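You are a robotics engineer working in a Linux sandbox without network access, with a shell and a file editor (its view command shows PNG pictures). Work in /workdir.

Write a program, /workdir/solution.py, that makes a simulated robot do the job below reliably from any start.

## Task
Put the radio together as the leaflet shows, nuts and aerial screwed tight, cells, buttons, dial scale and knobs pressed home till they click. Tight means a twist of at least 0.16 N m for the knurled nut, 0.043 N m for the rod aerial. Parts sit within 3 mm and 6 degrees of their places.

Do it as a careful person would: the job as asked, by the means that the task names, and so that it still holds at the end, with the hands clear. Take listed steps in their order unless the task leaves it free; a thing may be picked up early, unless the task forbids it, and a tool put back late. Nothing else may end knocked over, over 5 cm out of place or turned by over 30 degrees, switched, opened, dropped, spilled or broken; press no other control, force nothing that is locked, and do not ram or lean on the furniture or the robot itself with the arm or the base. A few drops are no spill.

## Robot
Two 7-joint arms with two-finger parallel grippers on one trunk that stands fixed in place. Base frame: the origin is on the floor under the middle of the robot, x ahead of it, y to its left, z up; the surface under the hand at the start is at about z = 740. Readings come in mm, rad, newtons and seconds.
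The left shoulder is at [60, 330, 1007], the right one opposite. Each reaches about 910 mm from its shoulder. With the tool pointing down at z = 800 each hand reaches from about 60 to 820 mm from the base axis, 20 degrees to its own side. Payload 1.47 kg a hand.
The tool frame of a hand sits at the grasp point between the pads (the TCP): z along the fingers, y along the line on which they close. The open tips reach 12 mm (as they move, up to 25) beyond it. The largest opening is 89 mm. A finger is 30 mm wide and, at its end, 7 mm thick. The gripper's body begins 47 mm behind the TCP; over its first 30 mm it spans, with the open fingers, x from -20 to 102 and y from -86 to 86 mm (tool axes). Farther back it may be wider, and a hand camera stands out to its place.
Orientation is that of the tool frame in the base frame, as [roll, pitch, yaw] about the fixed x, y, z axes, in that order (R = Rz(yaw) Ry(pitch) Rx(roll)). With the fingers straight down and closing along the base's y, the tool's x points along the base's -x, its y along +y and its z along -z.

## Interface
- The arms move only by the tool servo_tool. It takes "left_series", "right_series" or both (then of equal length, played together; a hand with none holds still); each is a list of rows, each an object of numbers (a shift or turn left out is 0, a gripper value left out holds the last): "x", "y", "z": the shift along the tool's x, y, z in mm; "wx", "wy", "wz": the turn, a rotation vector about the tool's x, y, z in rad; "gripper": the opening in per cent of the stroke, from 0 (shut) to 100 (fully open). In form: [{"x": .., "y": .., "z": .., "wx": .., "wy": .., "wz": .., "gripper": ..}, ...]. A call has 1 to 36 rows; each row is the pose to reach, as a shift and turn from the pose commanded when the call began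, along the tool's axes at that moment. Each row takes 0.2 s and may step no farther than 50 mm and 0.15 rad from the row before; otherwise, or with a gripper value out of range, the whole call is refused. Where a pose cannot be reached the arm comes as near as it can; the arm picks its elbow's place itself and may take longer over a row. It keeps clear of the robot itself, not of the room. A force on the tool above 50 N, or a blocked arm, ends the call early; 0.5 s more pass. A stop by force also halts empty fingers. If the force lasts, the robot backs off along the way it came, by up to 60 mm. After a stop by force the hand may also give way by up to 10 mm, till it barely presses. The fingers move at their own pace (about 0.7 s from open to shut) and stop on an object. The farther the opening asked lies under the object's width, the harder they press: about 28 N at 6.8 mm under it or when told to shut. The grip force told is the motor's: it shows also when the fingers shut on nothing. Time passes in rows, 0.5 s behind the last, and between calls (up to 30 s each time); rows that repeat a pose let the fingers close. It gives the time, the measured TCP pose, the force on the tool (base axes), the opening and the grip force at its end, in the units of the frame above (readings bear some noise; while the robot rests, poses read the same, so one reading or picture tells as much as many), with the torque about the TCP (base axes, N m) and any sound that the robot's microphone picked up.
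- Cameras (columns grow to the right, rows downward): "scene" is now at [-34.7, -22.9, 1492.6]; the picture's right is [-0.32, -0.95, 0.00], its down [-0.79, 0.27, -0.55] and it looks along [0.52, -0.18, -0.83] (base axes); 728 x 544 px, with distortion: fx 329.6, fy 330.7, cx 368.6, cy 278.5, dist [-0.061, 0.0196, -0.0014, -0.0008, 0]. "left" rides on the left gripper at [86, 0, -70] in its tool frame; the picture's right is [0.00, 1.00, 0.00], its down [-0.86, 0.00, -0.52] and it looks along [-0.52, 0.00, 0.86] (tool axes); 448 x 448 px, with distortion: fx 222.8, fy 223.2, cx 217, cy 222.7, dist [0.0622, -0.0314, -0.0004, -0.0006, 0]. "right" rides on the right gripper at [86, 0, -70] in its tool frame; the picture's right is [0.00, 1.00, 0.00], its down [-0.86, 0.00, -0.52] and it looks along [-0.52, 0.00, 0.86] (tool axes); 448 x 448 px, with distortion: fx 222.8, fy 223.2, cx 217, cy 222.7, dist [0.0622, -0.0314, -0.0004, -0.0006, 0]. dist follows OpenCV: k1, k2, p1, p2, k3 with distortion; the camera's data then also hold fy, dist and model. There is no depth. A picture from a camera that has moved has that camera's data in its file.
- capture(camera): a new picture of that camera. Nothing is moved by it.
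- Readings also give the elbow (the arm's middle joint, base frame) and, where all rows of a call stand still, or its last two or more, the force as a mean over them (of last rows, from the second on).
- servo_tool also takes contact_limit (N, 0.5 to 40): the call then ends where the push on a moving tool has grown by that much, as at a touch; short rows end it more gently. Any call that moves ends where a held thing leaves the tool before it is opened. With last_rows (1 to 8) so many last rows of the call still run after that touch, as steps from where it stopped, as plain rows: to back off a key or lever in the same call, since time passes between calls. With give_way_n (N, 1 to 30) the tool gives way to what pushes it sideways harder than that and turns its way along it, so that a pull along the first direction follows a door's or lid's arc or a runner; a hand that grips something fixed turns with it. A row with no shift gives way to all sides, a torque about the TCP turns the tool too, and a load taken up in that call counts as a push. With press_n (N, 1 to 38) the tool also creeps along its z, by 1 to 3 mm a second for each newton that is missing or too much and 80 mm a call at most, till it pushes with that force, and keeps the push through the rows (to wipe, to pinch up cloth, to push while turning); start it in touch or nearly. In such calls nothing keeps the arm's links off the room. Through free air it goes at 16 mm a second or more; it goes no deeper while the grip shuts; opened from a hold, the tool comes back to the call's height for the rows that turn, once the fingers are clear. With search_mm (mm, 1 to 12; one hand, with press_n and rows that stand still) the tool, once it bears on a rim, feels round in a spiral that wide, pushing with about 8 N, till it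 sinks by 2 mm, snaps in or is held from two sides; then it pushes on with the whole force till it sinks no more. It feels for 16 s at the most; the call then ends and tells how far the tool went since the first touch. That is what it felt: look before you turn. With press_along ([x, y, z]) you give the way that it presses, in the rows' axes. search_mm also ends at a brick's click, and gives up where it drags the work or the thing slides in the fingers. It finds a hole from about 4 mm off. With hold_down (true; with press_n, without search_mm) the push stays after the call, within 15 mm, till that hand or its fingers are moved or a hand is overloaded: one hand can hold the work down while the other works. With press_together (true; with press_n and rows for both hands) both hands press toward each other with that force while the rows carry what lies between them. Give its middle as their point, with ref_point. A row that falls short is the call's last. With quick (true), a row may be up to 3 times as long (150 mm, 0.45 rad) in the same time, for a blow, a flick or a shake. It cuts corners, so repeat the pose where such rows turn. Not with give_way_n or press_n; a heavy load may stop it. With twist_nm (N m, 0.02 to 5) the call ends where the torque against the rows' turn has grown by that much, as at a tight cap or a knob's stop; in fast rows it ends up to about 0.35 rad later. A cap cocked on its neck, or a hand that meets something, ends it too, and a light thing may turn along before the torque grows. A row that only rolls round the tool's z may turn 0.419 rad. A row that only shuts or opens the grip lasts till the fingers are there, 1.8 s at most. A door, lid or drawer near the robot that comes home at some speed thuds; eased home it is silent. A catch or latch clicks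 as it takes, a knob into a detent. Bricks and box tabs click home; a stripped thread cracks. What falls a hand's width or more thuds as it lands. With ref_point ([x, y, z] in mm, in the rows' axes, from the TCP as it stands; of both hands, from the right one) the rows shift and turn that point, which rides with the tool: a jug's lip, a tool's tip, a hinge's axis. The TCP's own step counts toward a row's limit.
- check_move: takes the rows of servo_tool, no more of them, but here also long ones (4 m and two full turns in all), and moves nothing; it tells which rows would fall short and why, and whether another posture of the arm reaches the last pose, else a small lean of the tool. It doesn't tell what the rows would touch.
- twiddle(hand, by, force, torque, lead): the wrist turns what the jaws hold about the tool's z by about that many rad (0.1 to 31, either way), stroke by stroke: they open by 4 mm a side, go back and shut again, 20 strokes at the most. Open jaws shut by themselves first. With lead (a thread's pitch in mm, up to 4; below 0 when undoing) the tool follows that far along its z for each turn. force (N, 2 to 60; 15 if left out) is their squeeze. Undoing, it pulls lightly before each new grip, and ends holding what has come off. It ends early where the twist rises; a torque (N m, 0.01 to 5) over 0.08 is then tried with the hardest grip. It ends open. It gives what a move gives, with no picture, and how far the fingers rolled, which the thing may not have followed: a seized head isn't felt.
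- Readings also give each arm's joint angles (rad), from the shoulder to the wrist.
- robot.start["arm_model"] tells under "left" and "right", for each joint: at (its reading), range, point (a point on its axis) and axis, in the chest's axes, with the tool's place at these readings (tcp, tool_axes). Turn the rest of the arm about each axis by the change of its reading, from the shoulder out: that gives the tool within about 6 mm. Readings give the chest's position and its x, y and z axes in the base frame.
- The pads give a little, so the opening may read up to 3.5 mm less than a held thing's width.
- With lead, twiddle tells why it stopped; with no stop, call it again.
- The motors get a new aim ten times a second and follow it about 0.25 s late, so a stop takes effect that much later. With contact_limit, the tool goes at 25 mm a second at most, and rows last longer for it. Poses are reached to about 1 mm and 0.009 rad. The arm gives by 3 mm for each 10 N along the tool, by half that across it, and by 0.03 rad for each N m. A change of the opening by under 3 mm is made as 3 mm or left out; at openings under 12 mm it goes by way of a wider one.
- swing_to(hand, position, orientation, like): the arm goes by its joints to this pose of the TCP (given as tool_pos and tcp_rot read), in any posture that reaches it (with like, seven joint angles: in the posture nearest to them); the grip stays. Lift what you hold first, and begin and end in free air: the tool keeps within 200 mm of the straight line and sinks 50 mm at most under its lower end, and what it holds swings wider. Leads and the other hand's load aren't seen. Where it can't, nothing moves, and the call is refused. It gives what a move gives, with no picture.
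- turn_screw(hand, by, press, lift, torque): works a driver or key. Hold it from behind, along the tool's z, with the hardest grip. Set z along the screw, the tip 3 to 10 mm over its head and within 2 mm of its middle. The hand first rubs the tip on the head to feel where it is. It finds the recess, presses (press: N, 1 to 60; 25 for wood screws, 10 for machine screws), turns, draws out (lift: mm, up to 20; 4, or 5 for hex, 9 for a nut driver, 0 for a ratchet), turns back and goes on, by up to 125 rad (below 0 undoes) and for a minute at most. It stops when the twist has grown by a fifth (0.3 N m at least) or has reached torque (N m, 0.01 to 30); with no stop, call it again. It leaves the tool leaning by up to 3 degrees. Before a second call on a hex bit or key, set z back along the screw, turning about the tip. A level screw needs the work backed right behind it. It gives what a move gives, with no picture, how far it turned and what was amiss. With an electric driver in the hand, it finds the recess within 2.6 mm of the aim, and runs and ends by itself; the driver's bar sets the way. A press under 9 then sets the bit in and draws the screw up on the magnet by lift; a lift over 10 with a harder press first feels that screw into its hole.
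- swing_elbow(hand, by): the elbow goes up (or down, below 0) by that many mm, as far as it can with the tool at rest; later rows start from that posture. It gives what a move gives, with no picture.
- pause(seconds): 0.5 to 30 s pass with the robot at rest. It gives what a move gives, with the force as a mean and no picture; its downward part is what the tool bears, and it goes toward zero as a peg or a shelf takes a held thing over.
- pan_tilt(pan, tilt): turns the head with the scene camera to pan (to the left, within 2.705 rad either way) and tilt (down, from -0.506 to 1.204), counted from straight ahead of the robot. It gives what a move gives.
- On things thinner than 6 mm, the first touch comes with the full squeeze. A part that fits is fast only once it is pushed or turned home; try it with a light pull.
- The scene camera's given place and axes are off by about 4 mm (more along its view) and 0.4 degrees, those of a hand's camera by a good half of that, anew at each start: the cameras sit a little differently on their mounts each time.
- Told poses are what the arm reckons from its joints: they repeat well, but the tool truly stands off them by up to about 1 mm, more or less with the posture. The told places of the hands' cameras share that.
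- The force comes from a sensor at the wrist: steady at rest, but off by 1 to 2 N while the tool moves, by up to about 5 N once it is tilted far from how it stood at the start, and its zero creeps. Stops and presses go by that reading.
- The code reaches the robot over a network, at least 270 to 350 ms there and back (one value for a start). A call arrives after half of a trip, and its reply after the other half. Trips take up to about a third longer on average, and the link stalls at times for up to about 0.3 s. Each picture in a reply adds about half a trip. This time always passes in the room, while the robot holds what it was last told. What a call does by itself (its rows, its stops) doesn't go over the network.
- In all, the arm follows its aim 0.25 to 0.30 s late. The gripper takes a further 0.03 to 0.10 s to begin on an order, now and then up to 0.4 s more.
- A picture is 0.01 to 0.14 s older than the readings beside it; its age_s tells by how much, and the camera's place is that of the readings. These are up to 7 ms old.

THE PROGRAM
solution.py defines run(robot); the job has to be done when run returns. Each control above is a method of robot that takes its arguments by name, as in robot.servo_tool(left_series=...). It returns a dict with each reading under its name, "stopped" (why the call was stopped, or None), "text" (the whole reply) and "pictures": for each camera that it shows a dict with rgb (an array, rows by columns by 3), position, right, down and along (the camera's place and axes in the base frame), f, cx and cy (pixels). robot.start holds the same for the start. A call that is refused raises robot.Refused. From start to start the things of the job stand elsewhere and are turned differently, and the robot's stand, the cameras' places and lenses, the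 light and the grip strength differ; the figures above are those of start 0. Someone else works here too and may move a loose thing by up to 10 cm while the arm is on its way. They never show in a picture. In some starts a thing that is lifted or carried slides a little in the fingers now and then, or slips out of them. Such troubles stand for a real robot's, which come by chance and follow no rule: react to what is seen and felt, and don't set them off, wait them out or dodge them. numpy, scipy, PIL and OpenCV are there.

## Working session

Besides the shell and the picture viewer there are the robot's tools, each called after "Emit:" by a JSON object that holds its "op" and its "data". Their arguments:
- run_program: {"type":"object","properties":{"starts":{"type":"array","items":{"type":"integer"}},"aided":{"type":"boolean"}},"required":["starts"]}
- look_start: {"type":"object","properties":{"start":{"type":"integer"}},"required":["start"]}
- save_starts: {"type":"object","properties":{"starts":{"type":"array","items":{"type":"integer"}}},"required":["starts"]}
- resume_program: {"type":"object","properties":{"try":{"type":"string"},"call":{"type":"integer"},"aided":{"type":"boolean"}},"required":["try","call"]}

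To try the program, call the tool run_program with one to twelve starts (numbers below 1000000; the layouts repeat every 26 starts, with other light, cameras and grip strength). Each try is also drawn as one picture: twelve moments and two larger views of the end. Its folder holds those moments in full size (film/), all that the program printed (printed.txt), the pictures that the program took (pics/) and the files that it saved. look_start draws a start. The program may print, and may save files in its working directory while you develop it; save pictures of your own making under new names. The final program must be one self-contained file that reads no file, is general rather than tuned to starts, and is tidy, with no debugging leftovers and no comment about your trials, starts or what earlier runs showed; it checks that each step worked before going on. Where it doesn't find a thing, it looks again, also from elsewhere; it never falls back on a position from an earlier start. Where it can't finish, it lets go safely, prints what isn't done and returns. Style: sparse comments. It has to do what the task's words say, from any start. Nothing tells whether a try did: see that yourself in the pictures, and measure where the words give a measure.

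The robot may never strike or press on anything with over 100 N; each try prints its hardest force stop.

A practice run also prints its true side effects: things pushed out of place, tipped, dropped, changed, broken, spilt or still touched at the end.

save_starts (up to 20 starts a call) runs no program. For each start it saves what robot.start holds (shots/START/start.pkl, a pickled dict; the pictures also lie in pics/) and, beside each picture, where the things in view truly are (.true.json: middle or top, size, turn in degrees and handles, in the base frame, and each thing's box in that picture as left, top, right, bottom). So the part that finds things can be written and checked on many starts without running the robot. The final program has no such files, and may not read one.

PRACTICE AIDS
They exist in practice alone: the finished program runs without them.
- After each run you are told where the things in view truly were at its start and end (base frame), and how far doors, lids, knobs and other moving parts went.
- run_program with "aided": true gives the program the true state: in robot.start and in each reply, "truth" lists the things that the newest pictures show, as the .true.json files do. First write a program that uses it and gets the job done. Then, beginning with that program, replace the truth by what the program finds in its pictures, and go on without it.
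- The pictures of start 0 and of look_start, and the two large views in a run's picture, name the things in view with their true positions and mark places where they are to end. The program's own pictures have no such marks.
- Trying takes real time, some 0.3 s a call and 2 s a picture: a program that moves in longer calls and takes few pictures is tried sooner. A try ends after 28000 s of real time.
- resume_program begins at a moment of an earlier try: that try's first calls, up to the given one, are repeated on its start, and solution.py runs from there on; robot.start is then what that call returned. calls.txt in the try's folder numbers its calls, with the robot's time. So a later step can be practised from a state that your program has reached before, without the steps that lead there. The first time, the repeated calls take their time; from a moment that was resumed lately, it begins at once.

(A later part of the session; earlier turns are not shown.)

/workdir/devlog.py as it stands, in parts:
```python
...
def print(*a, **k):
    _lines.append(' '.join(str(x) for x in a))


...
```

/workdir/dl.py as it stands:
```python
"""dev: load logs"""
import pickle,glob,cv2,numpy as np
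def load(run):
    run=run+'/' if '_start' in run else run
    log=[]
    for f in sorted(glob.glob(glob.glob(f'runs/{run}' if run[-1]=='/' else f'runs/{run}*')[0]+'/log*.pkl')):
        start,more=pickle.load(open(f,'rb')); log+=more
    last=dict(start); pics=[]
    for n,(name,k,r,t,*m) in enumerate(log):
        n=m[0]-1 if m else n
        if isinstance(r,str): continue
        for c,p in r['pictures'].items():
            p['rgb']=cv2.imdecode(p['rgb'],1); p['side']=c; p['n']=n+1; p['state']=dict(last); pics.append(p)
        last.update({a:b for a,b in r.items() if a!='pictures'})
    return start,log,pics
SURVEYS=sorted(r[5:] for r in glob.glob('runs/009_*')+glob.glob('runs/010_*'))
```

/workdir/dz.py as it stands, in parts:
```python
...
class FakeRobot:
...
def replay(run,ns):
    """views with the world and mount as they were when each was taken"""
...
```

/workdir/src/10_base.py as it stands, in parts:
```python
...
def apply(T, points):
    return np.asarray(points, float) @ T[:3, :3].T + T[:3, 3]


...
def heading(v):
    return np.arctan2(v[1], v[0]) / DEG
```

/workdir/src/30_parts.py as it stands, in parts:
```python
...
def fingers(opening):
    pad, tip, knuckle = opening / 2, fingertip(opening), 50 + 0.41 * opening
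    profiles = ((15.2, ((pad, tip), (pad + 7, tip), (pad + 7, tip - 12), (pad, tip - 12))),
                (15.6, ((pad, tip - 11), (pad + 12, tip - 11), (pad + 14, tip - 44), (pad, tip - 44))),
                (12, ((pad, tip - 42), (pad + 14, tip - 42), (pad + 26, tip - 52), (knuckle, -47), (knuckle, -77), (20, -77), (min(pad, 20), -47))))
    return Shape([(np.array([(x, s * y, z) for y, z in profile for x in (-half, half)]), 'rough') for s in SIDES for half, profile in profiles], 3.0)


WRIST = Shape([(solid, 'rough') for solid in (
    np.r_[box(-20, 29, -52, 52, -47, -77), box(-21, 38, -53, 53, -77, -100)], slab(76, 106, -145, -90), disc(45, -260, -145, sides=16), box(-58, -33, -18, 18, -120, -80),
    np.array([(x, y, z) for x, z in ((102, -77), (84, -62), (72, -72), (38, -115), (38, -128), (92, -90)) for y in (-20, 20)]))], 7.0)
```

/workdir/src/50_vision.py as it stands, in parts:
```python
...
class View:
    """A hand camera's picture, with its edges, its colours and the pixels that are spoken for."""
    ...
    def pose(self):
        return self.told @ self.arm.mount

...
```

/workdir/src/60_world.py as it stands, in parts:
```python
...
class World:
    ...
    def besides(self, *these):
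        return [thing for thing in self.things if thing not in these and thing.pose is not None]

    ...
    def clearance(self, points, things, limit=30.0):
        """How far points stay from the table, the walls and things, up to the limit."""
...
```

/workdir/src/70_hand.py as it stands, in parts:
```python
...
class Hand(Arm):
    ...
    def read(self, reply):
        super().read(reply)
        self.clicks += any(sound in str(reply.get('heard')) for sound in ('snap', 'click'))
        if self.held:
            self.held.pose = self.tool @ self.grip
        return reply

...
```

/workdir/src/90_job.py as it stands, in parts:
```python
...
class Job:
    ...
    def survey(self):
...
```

```bash
cd /workdir && sed -n 231,580p src/90_job.py
```

```text
        chassis, thing = self.world.first('chassis'), step.thing
        if thing.pose is None or chassis.shape.distance(apply(inv(chassis.pose), [thing.middle]))[0] > 120 + thing.shape.radius:
            return
        now = self.loose_hold(thing)
        chassis.shape = shape_of('radio')
        later = self.loose_hold(thing)
        chassis.shape = shape_of('chassis')
        print('  room', thing.kind, now and round(now.cost, 1), later and round(later.cost, 1))  # dev
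        if now and (not later or later.cost > now.cost + 2.5):
            self.fetch(step)

    def free_spots(self, thing, hands):
        """Places on the table with their costs, roomy ones that the hands reach well first."""
        spots = np.array([(x, y, TABLE) for x in range(270, 710, 30) for y in range(-780, 300, 30)], float)
        cost = np.maximum(70 + thing.shape.radius - self.world.room(spots, thing), 0) / 15 + np.linalg.norm(spots[:, :2] - (400, -150), axis=1) / 300
        for hand in hands:
            cost += np.minimum(hand.solve([tool_pose(spot + 40 * Z) for spot in spots])[1], 20)
        return [(cost[k], spots[k]) for k in np.argsort(cost)]

    def set_down(self, hand):
        """Puts the held part on the table, if it can be so that the next grip takes it to its place."""
        thing = hand.held
        step = next(step for step in self.steps if step.thing is thing)
        seatings, ways = self.seatings(step), ways_down(thing, hand.grip)
        if not ways:
            return
        _, way, rest = ways[0]
        options = [(cost, pose(spot) @ yaw) for cost, spot in self.free_spots(thing, self.hands if thing.kind in PASSED else {hand, self.right})[:40] for yaw in spins(Z, 12)]
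        costs = hand.solve([T @ way @ inv(hand.grip) for _, T in options])[1] + [cost for cost, _ in options]
        chosen, held = None, hand.held
        spots = (options[k][1] for k in np.argsort(costs)[:np.isfinite(costs).sum()])
        for spot in itertools.islice((T for T in spots if self.world.room(apply(T @ rest, thing.shape.face[:200]), thing).min() > 12), 40):
            if hand.clearance([shifted(spot @ way @ inv(hand.grip), Z * height) for height in (8, 30)], hand.width + 16, limit=6) > 4:
                chosen = spot if chosen is None else chosen
                hand.held, thing.pose = None, spot @ rest
                useful = self.first_hold(step, thing.pose, seatings)
                hand.held, thing.pose = held, hand.tool @ hand.grip
                if useful:
                    chosen = spot
                    break
        if chosen is None:
            raise Trouble(f'there is no room to put the {thing.kind} down')
        target = chosen @ way @ inv(hand.grip)
        hand.go(shifted(target, Z * 30))
        hand.glide(shifted(target, Z * 14))
        hand.touch(shifted(target, -1.0 * Z), 2.5, 2)
        hand.let_go(hand.width + 16)
        thing.pose = chosen @ rest
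        hand.glide(shifted(hand.aim, Z * (thing.shape.radius + 25)))

    def hand_over(self, step, seatings):
        """The left hand turns the part in the air, and the right one takes it from there."""
        left, right, thing = self.left, self.right, step.thing
        givers = [tool_pose((450, y, 960), azimuth, pitch) @ turn(Z, roll) @ pose(-apply(left.grip, thing.shape.middle))
                  for y in (-40, -160) for azimuth in range(-150, 1, 30) for pitch in (40, 60, 80, 95) for roll in (0, 90, 180, 270)]
        ways = meetings(step, seatings, left.grip, left.width)
        options = [(cost + strain, T, hold, S) for T, strain in zip(givers, left.solve(givers)[1]) if np.isfinite(strain)
                   for cost, hold, S in ways if leaning(T @ left.grip @ S @ hold) < 105]
        takers = [T @ left.grip @ S @ hold for _, T, hold, S in options]
        costs = [option[0] for option in options] + sum(right.solve([T @ pose(offset) for T in takers])[1] for offset in ((0, 0, 0), (-40, 0, -100))) / 2 if options else []
        if not np.isfinite(costs).any():
            raise Trouble(f'the hands cannot pass the {thing.kind} between them')
        _, giver, hold, S = options[np.argmin(costs)]
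        print('  meet', costs.min(), giver[:3, 3], giver[:3, 2], giver[:3, 0], takers[np.argmin(costs)][:3, [2, 0]].T.ravel())  # dev
        right.rest()
        left.go(giver)
        thing.pose, left.grip = thing.pose @ S, left.grip @ S
        right.open_to(step.width + 18)
        views, over = self.look_over(right, thing, thing.pose @ hold, -(thing.pose @ hold)[:3, 2])
        left.check_load(left.call('pause', seconds=0.5))
        before = thing.pose
        quality = fit([thing], views, left.body(), (10, 8, 6, 5, 4, 3, 2, 1.5, 1.2), (4, 4, 4, 0.05, 0.05, 0.05))[0]
        print('  passed', quality, step_between(before, thing.pose) * [1, 1, 1, 1e3, 1e3, 1e3])  # dev
        taken = Hold(0, right, thing.pose @ hold, thing.pose, step.width, step.width + 18)
        right.glide(taken.tool @ pose((12 - over) * Z))
        try:
            if right.touch(taken.tool, 5) > 2.5:
                raise Trouble(f'the right hand met something on the way to the {thing.kind}')
            right.close_on(thing, taken)
        except Trouble:
            right.open_to(taken.opening)
            right.glide(taken.tool @ pose(-over * Z))
            right.rest()
            raise
        left.let_go(left.width + 16)
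        left.glide(left.aim @ pose(-60 * Z))
        left.rest()
        thing.pose = right.tool @ right.grip

    def take(self, step):
        """Gets the step's part into the right hand."""
        thing, seatings = step.thing, self.seatings(step)
        if not seatings:
            raise Trouble(f'the place of the {thing.kind} is out of reach')
        for _ in range(6):
            if thing.pose is None:
                self.hunt(thing)
            if thing.kind == 'cabinet' and thing.pose[2, 2] > 0.9:
                self.check_front(thing)
            hand = self.grasp(thing, lambda near: self.first_hold(step, thing.pose, seatings, near))
            if hand:
                hand.lift()
                return self.hand_over(step, seatings) if hand is self.left else None
            if not self.fetch(step):
                self.clear_way(thing)
        raise Trouble(f'the {thing.kind} cannot be held as its place asks')

    # ---- putting in

    def place(self, step):
        """Lowers the held part into its place, trying beside the aim where it stops short; returns whether it is surely down."""
        hand, thing, base = self.right, step.thing, self.world.first(step.base)
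        seats = [step.seat @ S for S in step.turns]
        seat = seats[np.argmin(hand.solve([base.pose @ T @ inv(hand.grip) for T in seats])[1])]

        def target(height):
            return base.pose @ pose(Z * height) @ seat @ inv(hand.grip)

        high = max(step.entry + 22, TABLE + 128 - apply(base.pose @ seat, thing.shape.corners)[:, 2].min())
        hand.go(target(high) @ pose(-step.back * X))
        view = hand.look()
        self.sight_load(hand, view)
        self.sight_radio(base, [view])
        hand.go(target(high - 5))
        over = step.entry + 6
        if (short := hand.touch(target(over), 4)) > 2:
            if short > 9:
                raise Trouble(f'the {thing.kind} met something over its place')
            over += short + 6
            hand.glide(target(over))
        for dx, dy in PROBES:
            view = hand.look()
            self.sight_load(hand, view)
            if not step.back:
                self.sight_radio(base, [view])
            hand.creep(shifted(target(over - 3), hand.aim[:3, :3] @ (dx, dy, 0)))
            print('  at entry', dx, dy, step_between(target(over - 3), hand.tool) @ np.kron(np.eye(2), base.pose[:3, :3]) * [1, 1, 1, 1e3, 1e3, 1e3])  # dev
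            weight = hand.force[2]
            short = hand.touch(shifted(hand.aim, Z * (step.short + 1.5 - over)), 5, 2) - 1.5
            print('  down', round(short, 1), step_between(target(step.short), hand.tool) @ np.kron(np.eye(2), base.pose[:3, :3]) * [1, 1, 1, 1e3, 1e3, 1e3], hand.force)  # dev
            if short < LEEWAY.get(thing.kind, 1.5):
                return short < 1.5
            stopped = hand.aim
            hand.glide(shifted(stopped, 3 * Z))
            if hand.force[2] < weight - 1.8:
                print('  jammed')  # dev
                hand.glide(stopped)
                return False
            hand.glide(shifted(stopped, Z * max(4, over - step.short - short)), step=5)
        raise Trouble(f'the {thing.kind} does not go in')

    def check_front(self, thing):
        """Looks at one of the cabinet's long sides to tell its front from its back."""
        for target, sight in self.right.viewpoints(thing.middle, 220, (-15, 50), [thing]):
            if abs(sight @ thing.pose[:3, 1]) > 0.42:
                views = [self.right.look(target)]
                if self.locate(thing, views, 120) and facing(thing, views) > 0.03:
                    return
        raise Trouble(f'the front of the {thing.kind} cannot be made out')

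    def release(self, step):
        hand = self.right
        hand.let_go(step.width + step.play)
        self.mount(step)
        way = upward(hand.aim) if step.kind != 'cell' else Z
        hand.glide(shifted(hand.aim, way * 8), shifted(hand.aim, way * max(30, TABLE + 150 - hand.aim[2, 3])), step=20)

    def mount(self, step):
        step.thing.pose, step.thing.mounted = self.world.first(step.base).pose @ step.seat, True

    def insert(self, step):
        """Puts the held part in and makes it fast; returns whether it is home."""
        clicks, down = self.right.clicks, self.place(step)
        step.turned, step.urged = 0, False
        home = self.screw(step) if step.finish == 'screw' else down if step.finish == 'set' else self.right.clicks > clicks
        self.release(step)
        if not home and step.finish != 'screw':
            home = self.press(step)
        return home and (step.finish != 'set' or self.inspect(step))

    def urge(self, step):
        """Makes a part fast that already stands in its place; returns whether it is home."""
        step.urged = True
        if step.finish != 'screw':
            self.mount(step)
            return self.press(step)
        seatings = self.seatings(step)
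        if not self.grasp(step.thing, lambda near: self.first_hold(step, step.thing.pose, seatings, near) if self.in_place(step) else None):
            return False
        home = self.screw(step)
        self.release(step)
        return home

    def in_place(self, step):
        """Whether the part, as last seen, is in its place or stands right over it."""
        if step.thing.pose is None or step.thing is self.right.held:
            return False
        seat = self.world.first(step.base).pose @ step.seat
        misses = [step_between(seat, step.thing.pose @ S) for S in SYMMETRY.get(step.kind, [np.eye(4)])]
        return any(np.linalg.norm(miss[:2]) < 3.5 and miss[2] < step.entry + 2 and np.linalg.norm(miss[3:]) < 0.2 for miss in misses)

    def fit_part(self, step):
        there = self.in_place(step)
        try:
            if there and not step.urged:
                home = self.urge(step)
            else:
                if self.right.held is not step.thing:
                    self.take(step)
                home = self.insert(step)
        except Stuck:
            home = there
        if not home:
            raise Trouble(f'the {step.kind} is not home')
        self.mount(step)
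        if step.kind == 'cabinet':
            self.world.close_up()

    def screw(self, step):
        """Runs the held part down its thread and tightens it; returns whether it took the twist."""
        hand, (lead, twist) = self.right, THREADS[step.kind]
        hand.held, stops = None, 0
        for _ in range(6):
            reply = hand.call('twiddle', hand='right', by=30, lead=lead, torque=twist)
            step.turned, stops = step.turned + abs(reply['fingers rolled']), stops + bool(reply['stopped'])
            if reply['stopped'] and (hand.width < step.width / 2 or step.turned > 28 or stops > 2):
                break
        rest = np.median([hand.call('pause', seconds=0.5)['right_wrist_torque'][2] for _ in range(3)])
        hand.servo([hand.aim] * 3, 0)
        if hand.width < step.width / 2 or step.turned < 20:
            return False
        # Bearing down keeps the radio from turning along.
        for _ in range(12):
            felt = hand.servo([hand.aim @ turn(Z, angle) for angle in (0, 1.5, 3)], press_n=9)['right_wrist_torque'][2] - rest
            print('  twist', round(felt, 3), round(step.turned, 1))  # dev
            if felt > 1.2 * twist + 0.01:
                return True
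        return False

    def press(self, step):
        """Presses on a part with shut fingers, harder and harder where it has to click; returns whether it went home."""
        hand, thing, base, clicks = self.right, step.thing, self.world.first(step.base), self.right.clicks
        hand.open_to(0)
        corners = apply(step.seat, thing.shape.corners)
        spot = np.r_[PRESS_SPOTS.get(step.kind, step.seat[:2, 3] * (0.9 if step.kind == 'cell' else 1, 1)), corners[:, 2].max()]
        targets = [base.pose @ T for T in holding(spot, 0, (0, 90, 180, 270))]
        costs = [gap(T, hand.tool)[1] / 90 - min(hand.clearance([T], ignore=[thing]), 4) for T in targets] + hand.solve(targets)[1]
        target = targets[np.argmin(costs)]
        above = shifted(target, Z * max(25, step.entry + 8, TABLE + 150 - target[2, 3]))
        hand.go(above)
        short = hand.touch(shifted(target, -2 * Z), 4) - 2
        print('  pressing from', short)  # dev
        for force in (18, 28, 38) if step.finish == 'press' else (8,):
            if hand.clicks == clicks and short < step.entry:
                hand.servo([hand.aim] * 3, press_n=force)
                print('  pressed', force, hand.tool[2, 3] - target[2, 3], hand.force)  # dev
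        home = hand.clicks > clicks if step.finish == 'press' else hand.tool[2, 3] < target[2, 3] + 2.5
        hand.glide(above)
        return home

    def inspect(self, step):
        """Whether the part is seen in its place, from where the hand is or else from another side; a board shows only its faces."""
        hand, thing, base = self.right, step.thing, self.world.first(step.base)
        board = thing.kind in BOARDS
        sides = (T for T, sight in hand.viewpoints(thing.middle + 15 * Z, 170, (-15, 0, 50), [thing]) if not board or abs(sight @ base.pose[:3, 1]) > 0.42)
        for target in itertools.islice(itertools.chain([] if board else [None], sides), 3):
            view = hand.look(target)
            self.sight_radio(base, [view])
            seen = Thing(thing.kind, thing.pose)
            quality = fit([seen], [view], self.world.besides(thing), (3, 2, 1.5, 1.2), (0.3, 0.3, 0.1, 0.01, 0.01, 0.005), sway=0.02)[0]
            view.cover([])  # dev
            print('  inspect', round(quality, 2), round(colour_fit(seen, [view])[0], 1), step_between(step.seat, inv(base.pose) @ seen.pose) * [1, 1, 1, 1e3, 1e3, 1e3])  # dev
            if quality > 0.3:
                return True
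        return False

    # ---- the whole job

    def recover(self, step, attempt):
        """Gets back to a state from which a step can be tried again."""
        step.thing.mounted = False
        for hand in self.hands:
            if hand.held and (hand is self.left or hand.askew or hand.held is not step.thing or attempt % 2 == 0):
                hand.go(shifted(hand.aim, Z * max(10, TABLE + 180 - hand.aim[2, 3])))
                self.set_down(hand)
        base = self.world.first('panel' if self.world.first('panel').mounted else 'chassis')
        if not base.quality:
            *_, views = self.right.look_round(base.middle, 300, 2, self.world.besides())
            self.sight_radio(base, views)
        if base.kind == step.base:
            step.thing.seat = base.pose @ step.seat
        if not self.right.held:
            self.hunt(step.thing)

    def persist(self, action, step):
        for attempt in range(ATTEMPTS):
            self.world.doubt = min(attempt / 2, 2)
            try:
                if attempt:
                    self.recover(step, attempt)
                return action(step)
            except Trouble as trouble:
                print(f'{step.kind}: {trouble}')
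        raise Trouble(f'the {step.kind} could not be fitted')

    def assign(self):
        """Gives each step a part of its kind, those near the chassis first."""
        chassis = self.world.first('chassis')
        things = sorted(self.world.things, key=lambda thing: np.inf if thing.pose is None else np.linalg.norm(thing.middle - chassis.middle))
        for step in self.steps:
            step.thing = next(thing for thing in things if thing.kind == step.kind)
            things.remove(step.thing)

    def prepare(self):
        self.survey()
        self.calibrate()
        self.assign()
        for step in self.steps:
            if step.base == 'panel' or step.kind == 'panel':
                self.persist(self.make_room, step)

    def do(self, step):
        self.persist(self.fit_part, step)
        step.done = True

    def withdraw(self):
        """Puts down what the hands still hold and takes them out of the way."""
        for hand in self.hands:
            try:
                if hand.held:
                    self.set_down(hand)
                hand.rest()
            except Trouble as trouble:
                print(trouble)


def run(robot):
    job = Job(robot)
    try:
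        job.prepare()
        for step in job.steps:
            job.do(step)
    except Trouble as trouble:
        print(trouble)
    job.withdraw()
    missing = [step.kind for step in job.steps if not step.done]
    print('Not done: ' + ', '.join(missing) if missing else 'The radio is put together.')
```

```bash
cd /workdir && ls runs/028_start18 runs/028_start20; cat runs/028_start18/printed.txt | head -30; echo ----; tail -5 runs/028_start18/calls.txt; echo; cat runs/028_start20/printed.txt | head; cat build.py devlog.py show.sh an.py
```

```text
runs/028_start18:
calls.txt
film
film.png
pics
printed.txt
solution.py

runs/028_start20:
calls.txt
film
film.png
pics
printed.txt
solution.py
----
22 34.9 s capture
23 37.1 s swing_to
24 37.5 s capture
25 39.6 s swing_to
26 39.9 s capture

"""build.py final | build.py [until] [run state] [experiment file]"""
import sys,glob,pickle,zlib,base64
src=''.join(open(f).read() for f in sorted(glob.glob('src/*.py')))
a=sys.argv[1:]
if a[:1]==['final']:
    src=''.join(l for l in src.splitlines(True) if not l.rstrip().endswith('# dev'))
else:
    resume=None
    if len(a)>2 and a[1]!='-':
        run=sorted(glob.glob(f'runs/{a[1]}*'))[0]
        start,states=pickle.load(open(run+'/states.pkl','rb')); s=dict(states[a[2]],start=start,step=int(a[2].split('r')[0].rstrip('h')),again='r' in a[2])
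        resume=base64.b64encode(zlib.compress(pickle.dumps(s))).decode(); print('resume',run,'call',s['n'])
    src+=f'\n\nUNTIL = {a[0] if a else 99}\nRESUME = {resume!r}\n'+open('devlog.py').read()+(open(a[3]).read() if len(a)>3 else '')
open('solution.py','w').write(src); compile(src,'solution.py','exec')


# ================================================================ development harness
import pickle as _pickle, time as _time, traceback as _tb, base64 as _b64, zlib as _zlib
np.set_printoptions(precision=2, suppress=True, linewidth=200)
_say, _lines = print, []


def print(*a, **k):
    _lines.append(' '.join(str(x) for x in a))


_KNOWN = ('clock', 'left_', 'right_', 'chest ', 'head pan')


class _Log:
    def __init__(s, robot, start, n):
        s._r, s.start, s.Refused, s.log, s.n, s.last = robot, start, robot.Refused, [], n, dict(robot.start)

    def __getattr__(s, name):
        def call(**k):
            t = _time.time(); s.n += 1
            try:
                r = getattr(s._r, name)(**k)
            except s.Refused as e:
                s.log.append((name, k, 'refused: ' + str(e), 0, s.n)); print(f'    [{s.n}] {name} REFUSED {e}'); raise
            q = {a: b for a, b in r.items() if a != 'pictures'}
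            things = [(th.kind, th.pose, th.mounted) for th in JOB.world.things] if name == 'capture' and JOB else None
            q['pictures'] = {c: {**{a: (cv2.imencode('.png', b)[1] if a == 'rgb' else b) for a, b in p.items()}, 'things': things, 'mount': getattr(JOB, c).mount if JOB and c != 'scene' else None} for c, p in r.get('pictures', {}).items()}
            s.log.append((name, k, q, _time.time() - t, s.n))
            if name == 'capture':
                print(f'    [{s.n}] capture', k['camera'])
            else:
                s.last.update(q)
                side = k.get('hand') or ('left' if 'left_series' in k else 'right')
                rows = k.get(side + '_series', [])
                extra = ' | '.join(l for l in r['text'].split('\n') if not l.startswith(_KNOWN) and 'joints allow' not in l)
                opts = {a: b for a, b in k.items() if a not in ('left_series', 'right_series', 'hand', 'position', 'orientation', 'like', 'press_along')}
                print(f'    [{s.n}] {r["clock"]} {name[:5]} {side[0]} {len(rows) or ""}', opts or '', f'g{rows[0]["gripper"] * .888:.0f}' if rows and 'gripper' in rows[0] else '',
                      r[side + '_tool_pos'], 'F', r[side + '_force'], 'w', r[side + '_gripper_width'], extra)
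            return r
        return call


def _state(job):
    things = job.world.things
    return dict(n=LOG.n, table=job.world.table, things=[(t.kind, t.pose, t.mounted, t.quality) for t in things], steps=[s.thing and things.index(s.thing) for s in job.steps],
                hands={h.side: dict(mount=h.mount, cast=h.cast, eyes=h.eyes[-40:], aim=h.aim, grip=h.grip, held_width=h.held_width, held=h.held and things.index(h.held)) for h in (job.left, job.right)},
                last={a: b for a, b in LOG.last.items() if a not in ('pictures', 'truth')})


JOB, STATES, _init, _do, _place, _run = None, {}, Job.__init__, Job.do, Job.place, run


def _new_init(self, robot):
    global JOB
    _init(self, robot); JOB = self


class _Stop(BaseException):
    pass


def _new_do(self, step):
    k = self.steps.index(step)
    STATES[str(k)] = _state(self)
    if k >= UNTIL:
        raise _Stop
    print(f'=== {k} {step.kind} at call {LOG.n}')
    return _do(self, step)


def _new_place(self, step):
    STATES.setdefault(f'{self.steps.index(step)}h', _state(self))
    return _place(self, step)


RECORDS, _look, _locate, _load, _radio = [], Hand.look, Job.locate, Job.sight_load, Job.sight_radio


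def _new_look(self, target=None):
    view = _look(self, target); view.n = LOG.n
    return view


def _record(how, thing, views):
    RECORDS.append((how, JOB.world.things.index(thing), [v.n for v in views], [(t.kind, t.pose, t.mounted) for t in JOB.world.things]))


def _new_locate(self, thing, views, *a, **k):
    r = _locate(self, thing, views, *a, **k)
    if r: _record('locate', thing, views)
    return r


def _new_load(self, hand, view):
    r = _load(self, hand, view); _record('load', hand.held, [view])
    return r


def _new_radio(self, base, views):
    r = _radio(self, base, views); _record('radio', base, views)
    return r


def _new_recover(self, step, attempt):
    STATES[f'{self.steps.index(step)}r{attempt}'] = _state(self)
    return _recover(self, step, attempt)


def _new_inspect(self, step):
    try:
        return _inspect(self, step)
    finally:
        RECORDS.append(('inspect', JOB.world.things.index(step.thing), [LOG.n], [(t.kind, t.pose, t.mounted) for t in JOB.world.things]))


_recover, Job.recover, _inspect, Job.inspect = Job.recover, _new_recover, Job.inspect, _new_inspect
Hand.look, Job.locate, Job.sight_load, Job.sight_radio = _new_look, _new_locate, _new_load, _new_radio
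Job.__init__, Job.do, Job.place = _new_init, _new_do, _new_place


def run(robot):
    global LOG
    t = _time.time(); c = _time.process_time()
    saved = RESUME and _pickle.loads(_zlib.decompress(_b64.b64decode(RESUME)))
    LOG = _Log(robot, {**saved['start'], **saved['last']} if saved else robot.start, saved['n'] if saved else 0)
    try:
        if saved:
            LOG.last = dict(LOG.start); LOG.start = saved['start']
            job = Job(LOG); things = job.world.things; job.world.table = saved.get('table', np.round(saved['things'][0][1][:2, 3] + (36, -263)))
            for th, (_, T, m, q) in zip(things, saved['things']):
                th.pose, th.mounted, th.quality = (None if T is None else pose(T[:3, 3], rot(rotvec(T[:3, :3])))), m, q
            if job.world.first('cabinet').mounted: job.world.close_up() if job.world.first('cabinet').pose is not None and not job.world.first('panel').mounted else setattr(job.world.first('chassis'), 'shape', shape_of('case'))
            for s, k in zip(job.steps, saved['steps']):
                s.thing = None if k is None else things[k]
            for s in job.steps:
                s.thing = s.thing or next(t for t in things if t.kind == s.kind and all(t is not o.thing for o in job.steps))
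            for h in (job.left, job.right):
                h.__dict__.update(saved['hands'][h.side]); h.held = None if h.held is None else things[h.held]; h.read(saved['last'])
            if 'experiment' in globals():
                experiment(job)
            else:
                if saved['again']: job.recover(job.steps[saved['step']], 1)
                for step in job.steps[saved['step']:]:
                    job.do(step)
                job.withdraw()
        else:
            _run(LOG)
    except _Stop:
        pass
    except Exception:
        print('\n'.join(l for l in _tb.format_exc().split('\n')[-14:] if '^^' not in l)); _say(_tb.format_exc()[-120:])
    finally:
        open('dev.txt', 'w').write('\n'.join(_lines) + '\n')
        _say(sum(s.done for s in JOB.steps), 'done;', ' / '.join(l[:70] for l in _lines if ': the ' in l[:20] or l.startswith('Not'))[:400], '; real', round(_time.time() - t), 'cpu', round(_time.process_time() - c), 'calls', LOG.n, 'in calls', round(sum(l[3] for l in LOG.log)))
        for k in range(0, len(LOG.log) + 1, 400):
            _pickle.dump(({a: b for a, b in LOG.start.items() if a != 'pictures'}, LOG.log[k:k + 400]), open(f'log{k // 400 or ""}.pkl', 'wb'))
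        _pickle.dump(RECORDS, open('records.pkl', 'wb'))
        _pickle.dump(({a: b for a, b in LOG.start.items() if a != 'pictures'}, STATES), open('states.pkl', 'wb'))
#!/bin/bash
# show.sh run [from-pattern] : compact view of dev.txt (ALL=1 shows plain moves too)
f=$(ls -d runs/$1* | head -1)/dev.txt
if [ -n "$2" ]; then sed -n "/$2/,${3:+/$3/}${3:-\$}p" $f 2>/dev/null || sed -n "/$2/,/$3/p" $f; else cat $f; fi | grep -v '\] capture\|^STEP' | 
 sed -e "s/contact_limit/cl/; s/[{}',]//g; s/  */ /g; s/stopped in row \([0-9]*\) ([a-z]* hand): the force on the tool changed by as much as was asked.*got/TOUCH \1/; s/; the commanded pose is now//; s/\[ /[/g; s/ \]/]/g" |
 if [ -n "$ALL" ]; then cat; else grep -v '^ \[[0-9]*\] .* w [-0-9.]* $'; fi | cut -c1-${W:-220}
"""an.py run-prefix : anomalies in dev.txt files"""
import sys,glob,re
import numpy as np
for d in sorted(glob.glob(f'runs/{sys.argv[1]}*'),key=lambda d:int(d.split('start')[1])):
    step=''; out=[]; n=''
    for l in open(d+'/dev.txt'):
        l=l.strip(); v=lambda k=0:np.array(re.findall(r'\[([^\]]*)\]',l)[k].split(),float); s=None
        m=re.match(r'\[(\d+)\]',l)
        if m: n=m[1]
        if l.startswith('==='): step=l.split()[1]+l.split()[2][:4]
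        elif l.startswith('locate'):
            if 'False' in l: s='lost'
            elif np.linalg.norm(v(1))>9: s=f'moved{np.linalg.norm(v(1)):.0f}'
        elif l.startswith('radio ') and 'searched' not in l:
            if np.linalg.norm(v()[:2])>2.5 or abs(v()[3])>20: s=f'radio{np.linalg.norm(v()[:2]):.0f}/{v()[3]:.0f}'
        elif l.startswith('down'):
            if float(l.split()[1])>=1.5: s='blocked'+l.split()[1]
        elif l.startswith('inspect'):
            a,b=map(float,l.split()[1:3])
            if a<.35 or np.linalg.norm(v()[:3])>2.5: s=f'insp({a},{b},{v()[:3].round(1).tolist()})'
        elif l.startswith('fetch'): s=l
        elif ': the ' in l[:20] or ': no ' in l[:20] or ': there ' in l[:20]: s='"'+l.split(': ',1)[1][4:44]+'"'
        elif 'thud' in l: s='THUD'
        elif 'REFUSED' in l: s='REFUSED'
        elif l.startswith('Traceback') or 'Error' in l: s=l
        if s: out.append((step,n,s))
    txt='';last=None
    for st,n,s in out[:int(sys.argv[2]) if len(sys.argv)>2 else 30]:
        txt+=(f' |{st}@{n}' if st!=last else '')+' '+s; last=st
    print(d[5:],txt)
```

```bash
cd /workdir && NV=12 /usr/bin/time -v python3 t6.py 028_start16 2>&1 | grep -v '^\s' ; NV=12 python3 - <<'E'
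import resource,sys
from dz import *
print(resource.getrusage(0).ru_maxrss//1024)
start,log,pics=dl.load('028_start16'); pics=pics[:12]; del log
print(resource.getrusage(0).ru_maxrss//1024)
import tracemalloc; tracemalloc.start()
job=Job(FakeRobot(start)); vs=[]
for p in pics:
    a=getattr(job,p['side']); a.read(p['state']); v=View(a,p); vs.append(v)
print([x>>20 for x in tracemalloc.get_traced_memory()])
job.overview=lambda:vs; job.survey()
print([x>>20 for x in tracemalloc.get_traced_memory()], resource.getrusage(0).ru_maxrss//1024)
print({k:(a.dtype,a.nbytes>>10) for k,a in {**v.__dict__,**v.background}.items() if hasattr(a,'nbytes') and a.nbytes>1e4},len(v.maps))
E
mkdir -p tmp/dead; mv runs/028_start18 runs/028_start20 tmp/dead/; python3 an.py 028 45
```

```text
bash: line 43: /usr/bin/time: No such file or directory
85
158
[112, 120]
right [-1.08 -0.47  2.84  4.1   5.05  1.2 ]
left [ 0.2  -0.19 -0.2   5.38 -2.58  3.31]
survey tray 0.65 [621, -78, 760] | leaflet 0.71 [875, -259, 871] | cabinet 0.66 [823, -580, 784] | panel 0.69 [620, -562, 750] | chassis 0.50 [486, -369, 797] | handle 0.63 [703, -328, 758] | cell 0.72 [596, 164, 752] | cell 0.68 [601, -202, 760] | cell 0.65 [731, 65, 760] | rod 0.74 [542, 108, 746] | speaker 0.64 [445, -245, 750] | amplifier 0.45 [703, -62, 783] | tuner 0.38 [706, -137, 779] | dial scale 0.69 [584, -91, 760] | nut 0.72 [319, -90, 747] | nut 0.55 [739, -441, 747] | red button 0.65 [655, 102, 746] | blue button 0.62 [769, -206, 746] | yellow button 0.68 [768, -13, 746] | tuning knob 0.63 [442, -527, 748] | volume knob 0.41 [443, -1, 748] | transformer 0.54 [452, -66, 751] | aerial 0.45 [708, -198, 802]
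[305, 362] 487
{'rgb': (dtype('uint8'), 588), 'gx': (dtype('float32'), 2352), 'gy': (dtype('float32'), 2352), 'fingers': (dtype('uint8'), 196), 'taken': (dtype('uint8'), 196), 'colours': (dtype('float32'), 2352), 'table': (dtype('float32'), 784), 'wood': (dtype('float32'), 784)} 21
028_start13  |0tran@50 THUD moved60 fetch transformer |1spea@114 THUD |2ampl@176 lost lost lost lost lost lost lost lost moved190 fetch amplifier lost lost lost lost lost lost lost lost lost lost lost moved105 fetch cell moved210 fetch amplifier lost moved41 lost lost lost lost lost fetch blue button moved34 "fingers met something over the blue butt" lost lost lost lost lost lost
028_start14  |0tran@37 fetch transformer THUD "transformer has slipped out of the right" lost moved17 |6cell@238 lost moved71 |7rod@266 fetch rod |10hand@370 "fingers met something over the handle" "fingers met something over the handle" "fingers met something over the handle" "fingers met something over the handle" "fingers met something over the handle" "fingers met something over the handle" "fingers met something over the handle" "fingers met something over the handle" "fingers met something over the handle" "fingers met something over the handle" "fingers met something over the handle" "fingers met something over the handle"
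028_start15  |0tran@54 moved42 fetch transformer |1spea@118 "speaker has slipped out of the left hand" moved12 THUD moved15 blocked2.9 blocked2.9 blocked2.9 blocked2.5 blocked2.7 blocked32.9 blocked2.5 blocked2.6 blocked2.6 blocked2.9 blocked2.6 "speaker does not go in" blocked2.5 blocked2.5 blocked2.6 blocked2.5 blocked2.5 blocked2.3 blocked2.4 blocked2.1 blocked2.6 blocked2.3 blocked2.6 "speaker does not go in" blocked2.1 blocked2.2 blocked2.0 blocked1.9 blocked2.5 blocked2.0 radio3/9 blocked33.0 blocked2.0 blocked2.5 blocked2.0 blocked1.9 "speaker does not go in" |2ampl@429 "fingers met something over the amplifier" "fingers met something over the amplifier"
028_start16  |5cell@194 blocked21.7 blocked21.5 |12nut@394 blocked4.7 blocked5.4 |13red@419 fetch red button radio2/-27 |14yell@469 fetch yellow button
028_start17  |0tran@52 moved45 fetch transformer |1spea@115 moved10 REFUSED |2ampl@173 moved74 fetch amplifier fetch yellow button fetch aerial "left hand cannot reach [ 669. -153.  910" fetch amplifier fetch yellow button fetch aerial fetch amplifier fetch yellow button fetch tuner fetch amplifier fetch yellow button "and can get at the amplifier" |3tune@238 moved92 fetch tuner "fingers found 0.0 mm, not the tuner" moved13 "fingers found 0.0 mm, not the tuner" moved17 |4cell@366 moved32 |7rod@471 moved46 |9pane@532 radio3/5 |10hand@559 moved32 fetch handle lost lost lost lost "handle does not stay in sight" fetch handle REFUSED |11nut@655 moved54 fetch nut fetch nut moved10 |12nut@715 fetch nut moved33 fetch nut fetch nut moved13
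028_start19  |0tran@57 moved90 fetch transformer |1spea@116 THUD moved82 REFUSED |2ampl@171 THUD moved52 |3tune@244 moved30 REFUSED blocked26.1 blocked26.0 |4cell@324 moved111 |7rod@424 moved27 fetch rod |10hand@532 moved13 |11nut@573 lost moved22 fetch nut lost lost lost lost lost lost lost lost "right hand was stopped: stopped in row 3" lost lost fetch nut lost lost lost lost lost lost lost lost lost lost lost lost lost lost lost
028_start21  |0tran@35 fetch transformer moved16 fetch transformer moved49 fetch transformer |2ampl@208 moved26 |3tune@276 moved54 "fingers found 0.0 mm, not the tuner" moved22 |4cell@357 moved23 |5cell@393 lost moved92 |6cell@439 blocked41.0 blocked41.0 |7rod@461 fetch rod moved29 fetch rod |8cabi@546 moved37 "cabinet does not stay in sight" moved34 |10hand@647 moved10 |11nut@686 moved63 fetch nut fetch nut moved22 blocked4.6 blocked5.3 |12nut@767 fetch nut moved70 fetch nut fetch nut moved19 |13red@875 moved52 fetch red button fetch red button moved9 fetch red button |14yell@997 lost moved155 fetch yellow button |15blue@1046 fetch blue button lost lost lost fetch blue button
028_start22  |5cell@205 blocked40.8 |7rod@247 fetch rod |8cabi@304 "cabinet has slipped out of the right han" moved35 |10hand@360 fetch handle "handle has slipped out of the right hand" |12nut@445 fetch nut |13red@516 radio5/-19 |17volu@623 fetch volume knob "and can get at the volume knob" moved16 moved12 radio3/4 blocked2.9 blocked3.2 blocked1.5 |19aeri@724 radio2/-25
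028_start23  |0tran@56 moved77 fetch transformer |1spea@127 lost moved75 moved22 |2ampl@203 moved16 fetch amplifier fetch nut fetch amplifier fetch tuner fetch amplifier "and can get at the amplifier" fetch amplifier "and can get at the amplifier" |3tune@269 moved110 REFUSED |4cell@328 lost lost lost "fingers found 31.3 mm, not the cell" moved10 blocked21.1 blocked21.3 |5cell@423 "cell has slipped out of the right hand" moved85 blocked21.9 |6cell@463 fetch cell |7rod@514 fetch rod moved20 fetch rod THUD "rod has slipped out of the right hand" |8cabi@602 "cabinet has slipped out of the right han" moved34 |10hand@658 moved16 fetch handle moved22 fetch handle lost lost lost lost lost REFUSED |11nut@780 moved86
028_start24  |0tran@35 fetch transformer |1spea@88 moved18 |6cell@257 "right hand cannot reach [ 500. -312.  89" "right hand cannot reach [ 500. -312.  89" "right hand cannot reach [ 500. -314.  89" moved9 "right hand cannot reach [ 500. -314.  89" fetch cell moved9 |11nut@453 blocked5.3 blocked5.1 |12nut@496 radio4/-31 |13red@515 fetch red button radio3/-4 |16dial@636 radio3/-4
```

```bash
cd /workdir && ALL=1 ./show.sh 028_start14 '=== 10' 'xxxx' | head -70; cat ov.py loc.py
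```

```text
=== 10 handle at call 359
 [360] 681.1 servo r 1 g30 [505.7 -340.8 892.8] F [0.0 -0.2 0.0] w 28.3 
 [361] 682.4 servo r 1 [505.4 -341.0 900.1] F [-0.1 -0.1 -0.1] w 28.3 
 [362] 687.4 swing r [641.0 -410.0 900.3] F [-0.1 -0.2 0.1] w 28.3 
 [363] 688.7 servo r 2 [640.1 -409.9 865.9] F [-0.1 -0.3 0.4] w 28.3 
 [365] 691.0 servo r 3 [643.0 -335.1 841.3] F [-0.3 -0.4 0.0] w 28.3 
 locate handle True 0.66 [640.06 -331.33 758.35] moved [-2.77 -1.5 0.] tilt 0.0 
 [367] 694.2 servo r 1 g22 [639.8 -331.5 820.6] F [-0.1 -0.2 0.3] w 21.3 
 [368] 696.6 servo r 6 cl: 5 [640.7 -331.0 798.2] F [-0.2 -0.2 1.1] w 21.6 TOUCH 6
 [369] 698.1 servo r 2 cl: 5 [640.4 -331.5 798.2] F [-0.1 -0.3 0.4] w 21.3 TOUCH 2
 [370] 699.2 servo r 1 [639.1 -330.8 820.5] F [-0.3 -0.2 0.1] w 21.3 
handle: the fingers met something over the handle
 [371] 701.0 servo r 4 [638.6 -324.9 922.9] F [-0.3 -0.2 -0.1] w 21.3 
 locate handle True 0.57 [640.04 -330.57 758.35] moved [-0.02 0.76 8.35] tilt 0.0 
 [373] 703.4 servo r 1 g30 [638.9 -324.8 923.2] F [-0.1 -0.2 0.2] w 30.4 
 [374] 705.2 servo r 4 [636.6 -410.0 866.4] F [-0.4 0.1 0.1] w 30.4 
 [376] 708.3 servo r 3 [638.8 -335.9 841.1] F [-0.3 -0.3 0.2] w 30.4 
 locate handle True 0.61 [640.04 -330.98 758.35] moved [0.01 -0.41 0.] tilt 0.0 
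 [378] 712.4 servo r 1 g22 [639.9 -330.5 821.1] F [-0.4 -0.1 0.2] w 21.3 
 [379] 714.7 servo r 6 cl: 5 [639.9 -330.3 799.4] F [0.3 -0.6 1.2] w 21.3 TOUCH 6
 [380] 716.1 servo r 2 cl: 5 [640.3 -330.2 799.3] F [-0.3 -0.2 0.7] w 21.3 TOUCH 2
 [381] 717.5 servo r 1 [639.7 -331.6 821.5] F [-0.2 -0.3 0.2] w 21.3 
handle: the fingers met something over the handle
 [382] 719.5 servo r 4 [639.3 -324.7 923.8] F [-0.3 -0.1 0.2] w 21.3 
 locate handle True 0.56 [640.2 -330.61 758.35] moved [0.16 0.37 8.35] tilt 0.0 
 [384] 722.0 servo r 1 g30 [639.0 -324.8 923.2] F [-0.4 -0.2 0.3] w 30.4 
 [385] 723.8 servo r 4 [637.4 -411.3 866.5] F [-0.4 0.0 0.5] w 30.4 
 [387] 725.9 servo r 3 [639.7 -336.9 841.0] F [-0.1 -0.3 0.4] w 30.4 
 locate handle True 0.66 [639.96 -331.37 758.35] moved [-0.25 -0.75 0.] tilt 0.0 
 [389] 729.2 servo r 1 g22 [639.4 -332.0 820.8] F [-0.4 -0.2 0.0] w 21.3 
 [390] 731.6 servo r 6 cl: 5 [640.6 -331.6 798.7] F [-0.3 -0.2 0.1] w 21.3 TOUCH 6
 [391] 733.2 servo r 2 cl: 5 [640.3 -332.0 798.6] F [-0.2 -0.2 0.4] w 21.3 TOUCH 2
 [392] 734.6 servo r 1 [639.4 -331.3 821.1] F [-0.4 -0.1 0.2] w 21.3 
handle: the fingers met something over the handle
 [393] 736.3 servo r 4 [639.0 -324.7 923.5] F [-0.6 -0.3 -0.1] w 21.3 
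 locate handle True 0.55 [640.05 -330.46 758.35] moved [0.1 0.9 8.35] tilt 0.0 
 [395] 739.0 servo r 1 g30 [639.0 -324.9 923.1] F [-0.6 -0.1 0.1] w 30.4 
 [396] 740.9 servo r 4 [637.1 -410.0 866.2] F [-0.4 0.1 0.1] w 30.4 
 [398] 743.3 servo r 3 [638.7 -335.1 840.9] F [-0.5 -0.1 0.2] w 30.4 
 locate handle True 0.63 [640.04 -331.11 758.35] moved [-0.02 -0.65 0.] tilt 0.0 
 [400] 746.7 servo r 1 g22 [638.6 -330.6 821.1] F [-0.5 -0.2 0.0] w 21.3 
 [401] 749.0 servo r 6 cl: 5 [639.5 -331.2 798.9] F [-0.6 -0.7 0.9] w 21.3 TOUCH 6
 [402] 750.5 servo r 2 cl: 5 [640.0 -331.1 798.8] F [0.0 -0.4 0.8] w 21.3 TOUCH 2
 [403] 751.8 servo r 1 [638.9 -331.2 820.4] F [-0.7 -0.2 0.1] w 21.3 
handle: the fingers met something over the handle
 [404] 753.5 servo r 4 [638.4 -324.5 922.2] F [-0.6 -0.1 -0.5] w 21.3 
 locate handle True 0.56 [639.91 -330.39 758.35] moved [-0.13 0.72 8.35] tilt 0.0 
 [406] 756.2 servo r 1 g30 [638.7 -324.6 923.1] F [-0.6 -0.2 -0.1] w 30.4 
 [407] 761.0 swing r [642.5 -250.8 870.0] F [-0.6 -0.2 0.1] w 30.4 
 [408] 762.2 servo r 1 [642.6 -250.9 865.6] F [-0.7 -0.1 0.1] w 30.4 
 [410] 764.4 servo r 3 [639.7 -325.1 841.0] F [-0.6 0.0 0.0] w 30.4 
 locate handle True 0.65 [639.91 -331.23 758.35] moved [0. -0.84 0.] tilt 0.0 
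 [412] 767.1 servo r 1 g22 [640.5 -331.0 821.4] F [-0.6 0.0 0.5] w 21.3 
 [413] 769.6 servo r 6 cl: 5 [640.6 -331.1 798.5] F [-0.5 -0.6 0.8] w 21.3 TOUCH 6
 [414] 771.2 servo r 2 cl: 5 [640.7 -331.1 798.3] F [-0.6 -0.1 0.5] w 21.3 TOUCH 2
 [415] 772.4 servo r 1 [638.9 -330.7 820.6] F [-0.6 0.0 0.1] w 21.3 
handle: the fingers met something over the handle
 [416] 774.2 servo r 4 [638.8 -338.3 923.1] F [-0.7 0.0 0.0] w 21.3 
 locate handle True 0.56 [639.95 -331.43 758.35] moved [0.04 -0.2 8.35] tilt 0.0 
 [418] 776.9 servo r 1 g30 [639.0 -338.0 923.0] F [-0.7 -0.1 0.2] w 30.4 
 [419] 781.7 swing r [637.4 -410.9 870.4] F [-0.6 0.0 0.1] w 30.4 
 [420] 782.9 servo r 1 [637.6 -411.2 866.5] F [-0.6 0.0 0.0] w 30.4 
 [422] 785.1 servo r 3 [639.6 -336.8 840.6] F [-0.5 -0.4 0.1] w 30.4 
 locate handle True 0.64 [639.85 -331.02 758.35] moved [-0.09 0.41 0.] tilt 0.0 
 [424] 788.2 servo r 1 g22 [640.1 -330.6 821.2] F [-0.5 -0.1 0.1] w 21.3 
 [425] 790.7 servo r 6 cl: 5 [641.0 -331.1 798.4] F [-0.4 -0.6 0.9] w 21.3 TOUCH 6
 [426] 792.3 servo r 2 cl: 5 [640.7 -331.0 798.4] F [-0.4 -0.3 0.6] w 21.3 TOUCH 2
 [427] 793.5 servo r 1 [638.2 -330.7 820.9] F [-0.5 -0.1 -0.2] w 21.3 
handle: the fingers met something over the handle
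 [428] 795.3 servo r 4 [637.9 -324.4 923.0] F [-0.6 -0.2 -0.5] w 21.3 
"""ov.py run n[:kinds] ... : overlays of the believed poses (as of the next capture if +) on logged pictures"""
from dz import *
run=sys.argv[1]; ims=[]; size=int(sys.argv[2])
for a in sys.argv[3:]:
    n,*k=a.split(':'); w,arms,vs=replay(run,(int(n),)); v=vs[0]; kinds=k[0].split(',') if k else []
    ths=[t for t in w.besides() if any(t.kind.startswith(x) for x in kinds) and v.shows(t.middle,t.shape.radius)]
    ims.append(label(overlay(v,ths,size if ths else size/448,others=[t for t in w.besides() if t not in ths],whole=not ths,pad=14),n))
sheet(ims)
"""loc.py run kind n,n,.. [size]: redo a locate offline and draw it"""
from dz import *
ims=[]
for spec in sys.argv[2:]:
    kind,ns=spec.split(':'); ns=tuple(map(int,ns.split(',')))
    w,arms,vs=replay(sys.argv[1],ns); c=[t for t in w.besides() if t.kind.startswith(kind) and not t.mounted] or [t for t in w.besides() if t.kind.startswith(kind)]
    t=min(c,key=lambda t:np.linalg.norm(t.middle-vs[-1].tool[:3,3])); T=t.pose
    for v in vs: v.cover(w.besides(t))
    ok=w.find(t,vs,around(t.middle,40+t.shape.radius),GOOD,.7); print(kind,ok,round(t.quality,2),t.middle,step_between(T,t.pose)*[1,1,1,1e3,1e3,1e3])
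    ims+=[label(overlay(v,[t],440,others=w.besides(t),pad=12),v.n) for v in vs]
sheet(ims)
```

```bash
cd /workdir && python3 ov.py 028_start14 600 364 366 366:handle 409; python3 - <<'E'
from dz import *
w,arms,vs=replay('028_start14',(366,))
h=arms['right']; T=vs[0].tool.copy(); T[:3,3]=(640.4,-331.5,798.2); print(T)
for t in w.besides():
    for nm,s in (('f',fingers(22)),('w',WRIST)):
        c=w.clearance(apply(T,np.r_[s.face,s.corners]),[t],30)
        if c<25: print(t.kind,nm,c,t.middle,heading(t.pose[:3,0]))
start,log,pics=dl.load('028_start14')
for l in log:
    if l[4] in(367,368,369): print(l[4],l[2]['right_wrist_torque'],l[2]['text'][-400:])
E
```

```text
[[   0.03    1.     -0.    640.4 ]
 [   1.     -0.03    0.   -331.5 ]
 [   0.     -0.     -1.    798.2 ]
 [   0.      0.      0.      1.  ]]
panel f 3.823267 [ 532.78 -344.01  839.11] -97.00729068899398
panel w 7.209485 [ 532.78 -344.01  839.11] -97.00729068899398
chassis f 5.8995285 [ 532.55 -344.08  796.81] -97.00729068899398
chassis w 11.008743 [ 532.55 -344.08  796.81] -97.00729068899398
handle f 0.6870332 [ 642.82 -329.83  758.35] -91.68204113190626
367 [0.04, -0.03, 0.0] , 0.3]
right_wrist_torque: [0.04, -0.03, 0.0]
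right_gripper_width: 21.3
right_grasp_force: 0.1
right_joint angles: [-0.063, 0.536, 0.07, 1.747, -0.045, 0.862, -1.513]
right_elbow: [254.0, -338.9, 1232.0]
right joints allow a turn about the tool's z of: [5.061, -2.094]
chest position: [0.2, -0.2, 1007.1]
chest axes: [[1.0, 0.0, 0.0], [0.0, 1.0, 0.0], [0.0, 0.0, 1.0]]
head pan, tilt: [-0.323, 0.948]
368 [0.05, 0.01, -0.01] .51]
right_elbow: [263.8, -339.0, 1223.9]
right joints allow a turn about the tool's z of: [5.061, -2.094]
chest position: [0.2, -0.2, 1007.1]
chest axes: [[1.0, 0.0, 0.0], [0.0, 1.0, 0.0], [0.0, 0.0, 1.0]]
head pan, tilt: [-0.323, 0.948]
stopped in row 6 (right hand): the force on the tool changed by as much as was asked; the commanded pose now lies on the row's line, as far along as the tool got
369 [0.05, -0.02, -0.02] .51]
right_elbow: [263.8, -339.0, 1223.9]
right joints allow a turn about the tool's z of: [5.061, -2.094]
chest position: [0.2, -0.2, 1007.1]
chest axes: [[1.0, 0.0, 0.0], [0.0, 1.0, 0.0], [0.0, 0.0, 1.0]]
head pan, tilt: [-0.323, 0.948]
stopped in row 2 (right hand): the force on the tool changed by as much as was asked; the commanded pose now lies on the row's line, as far along as the tool got
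```

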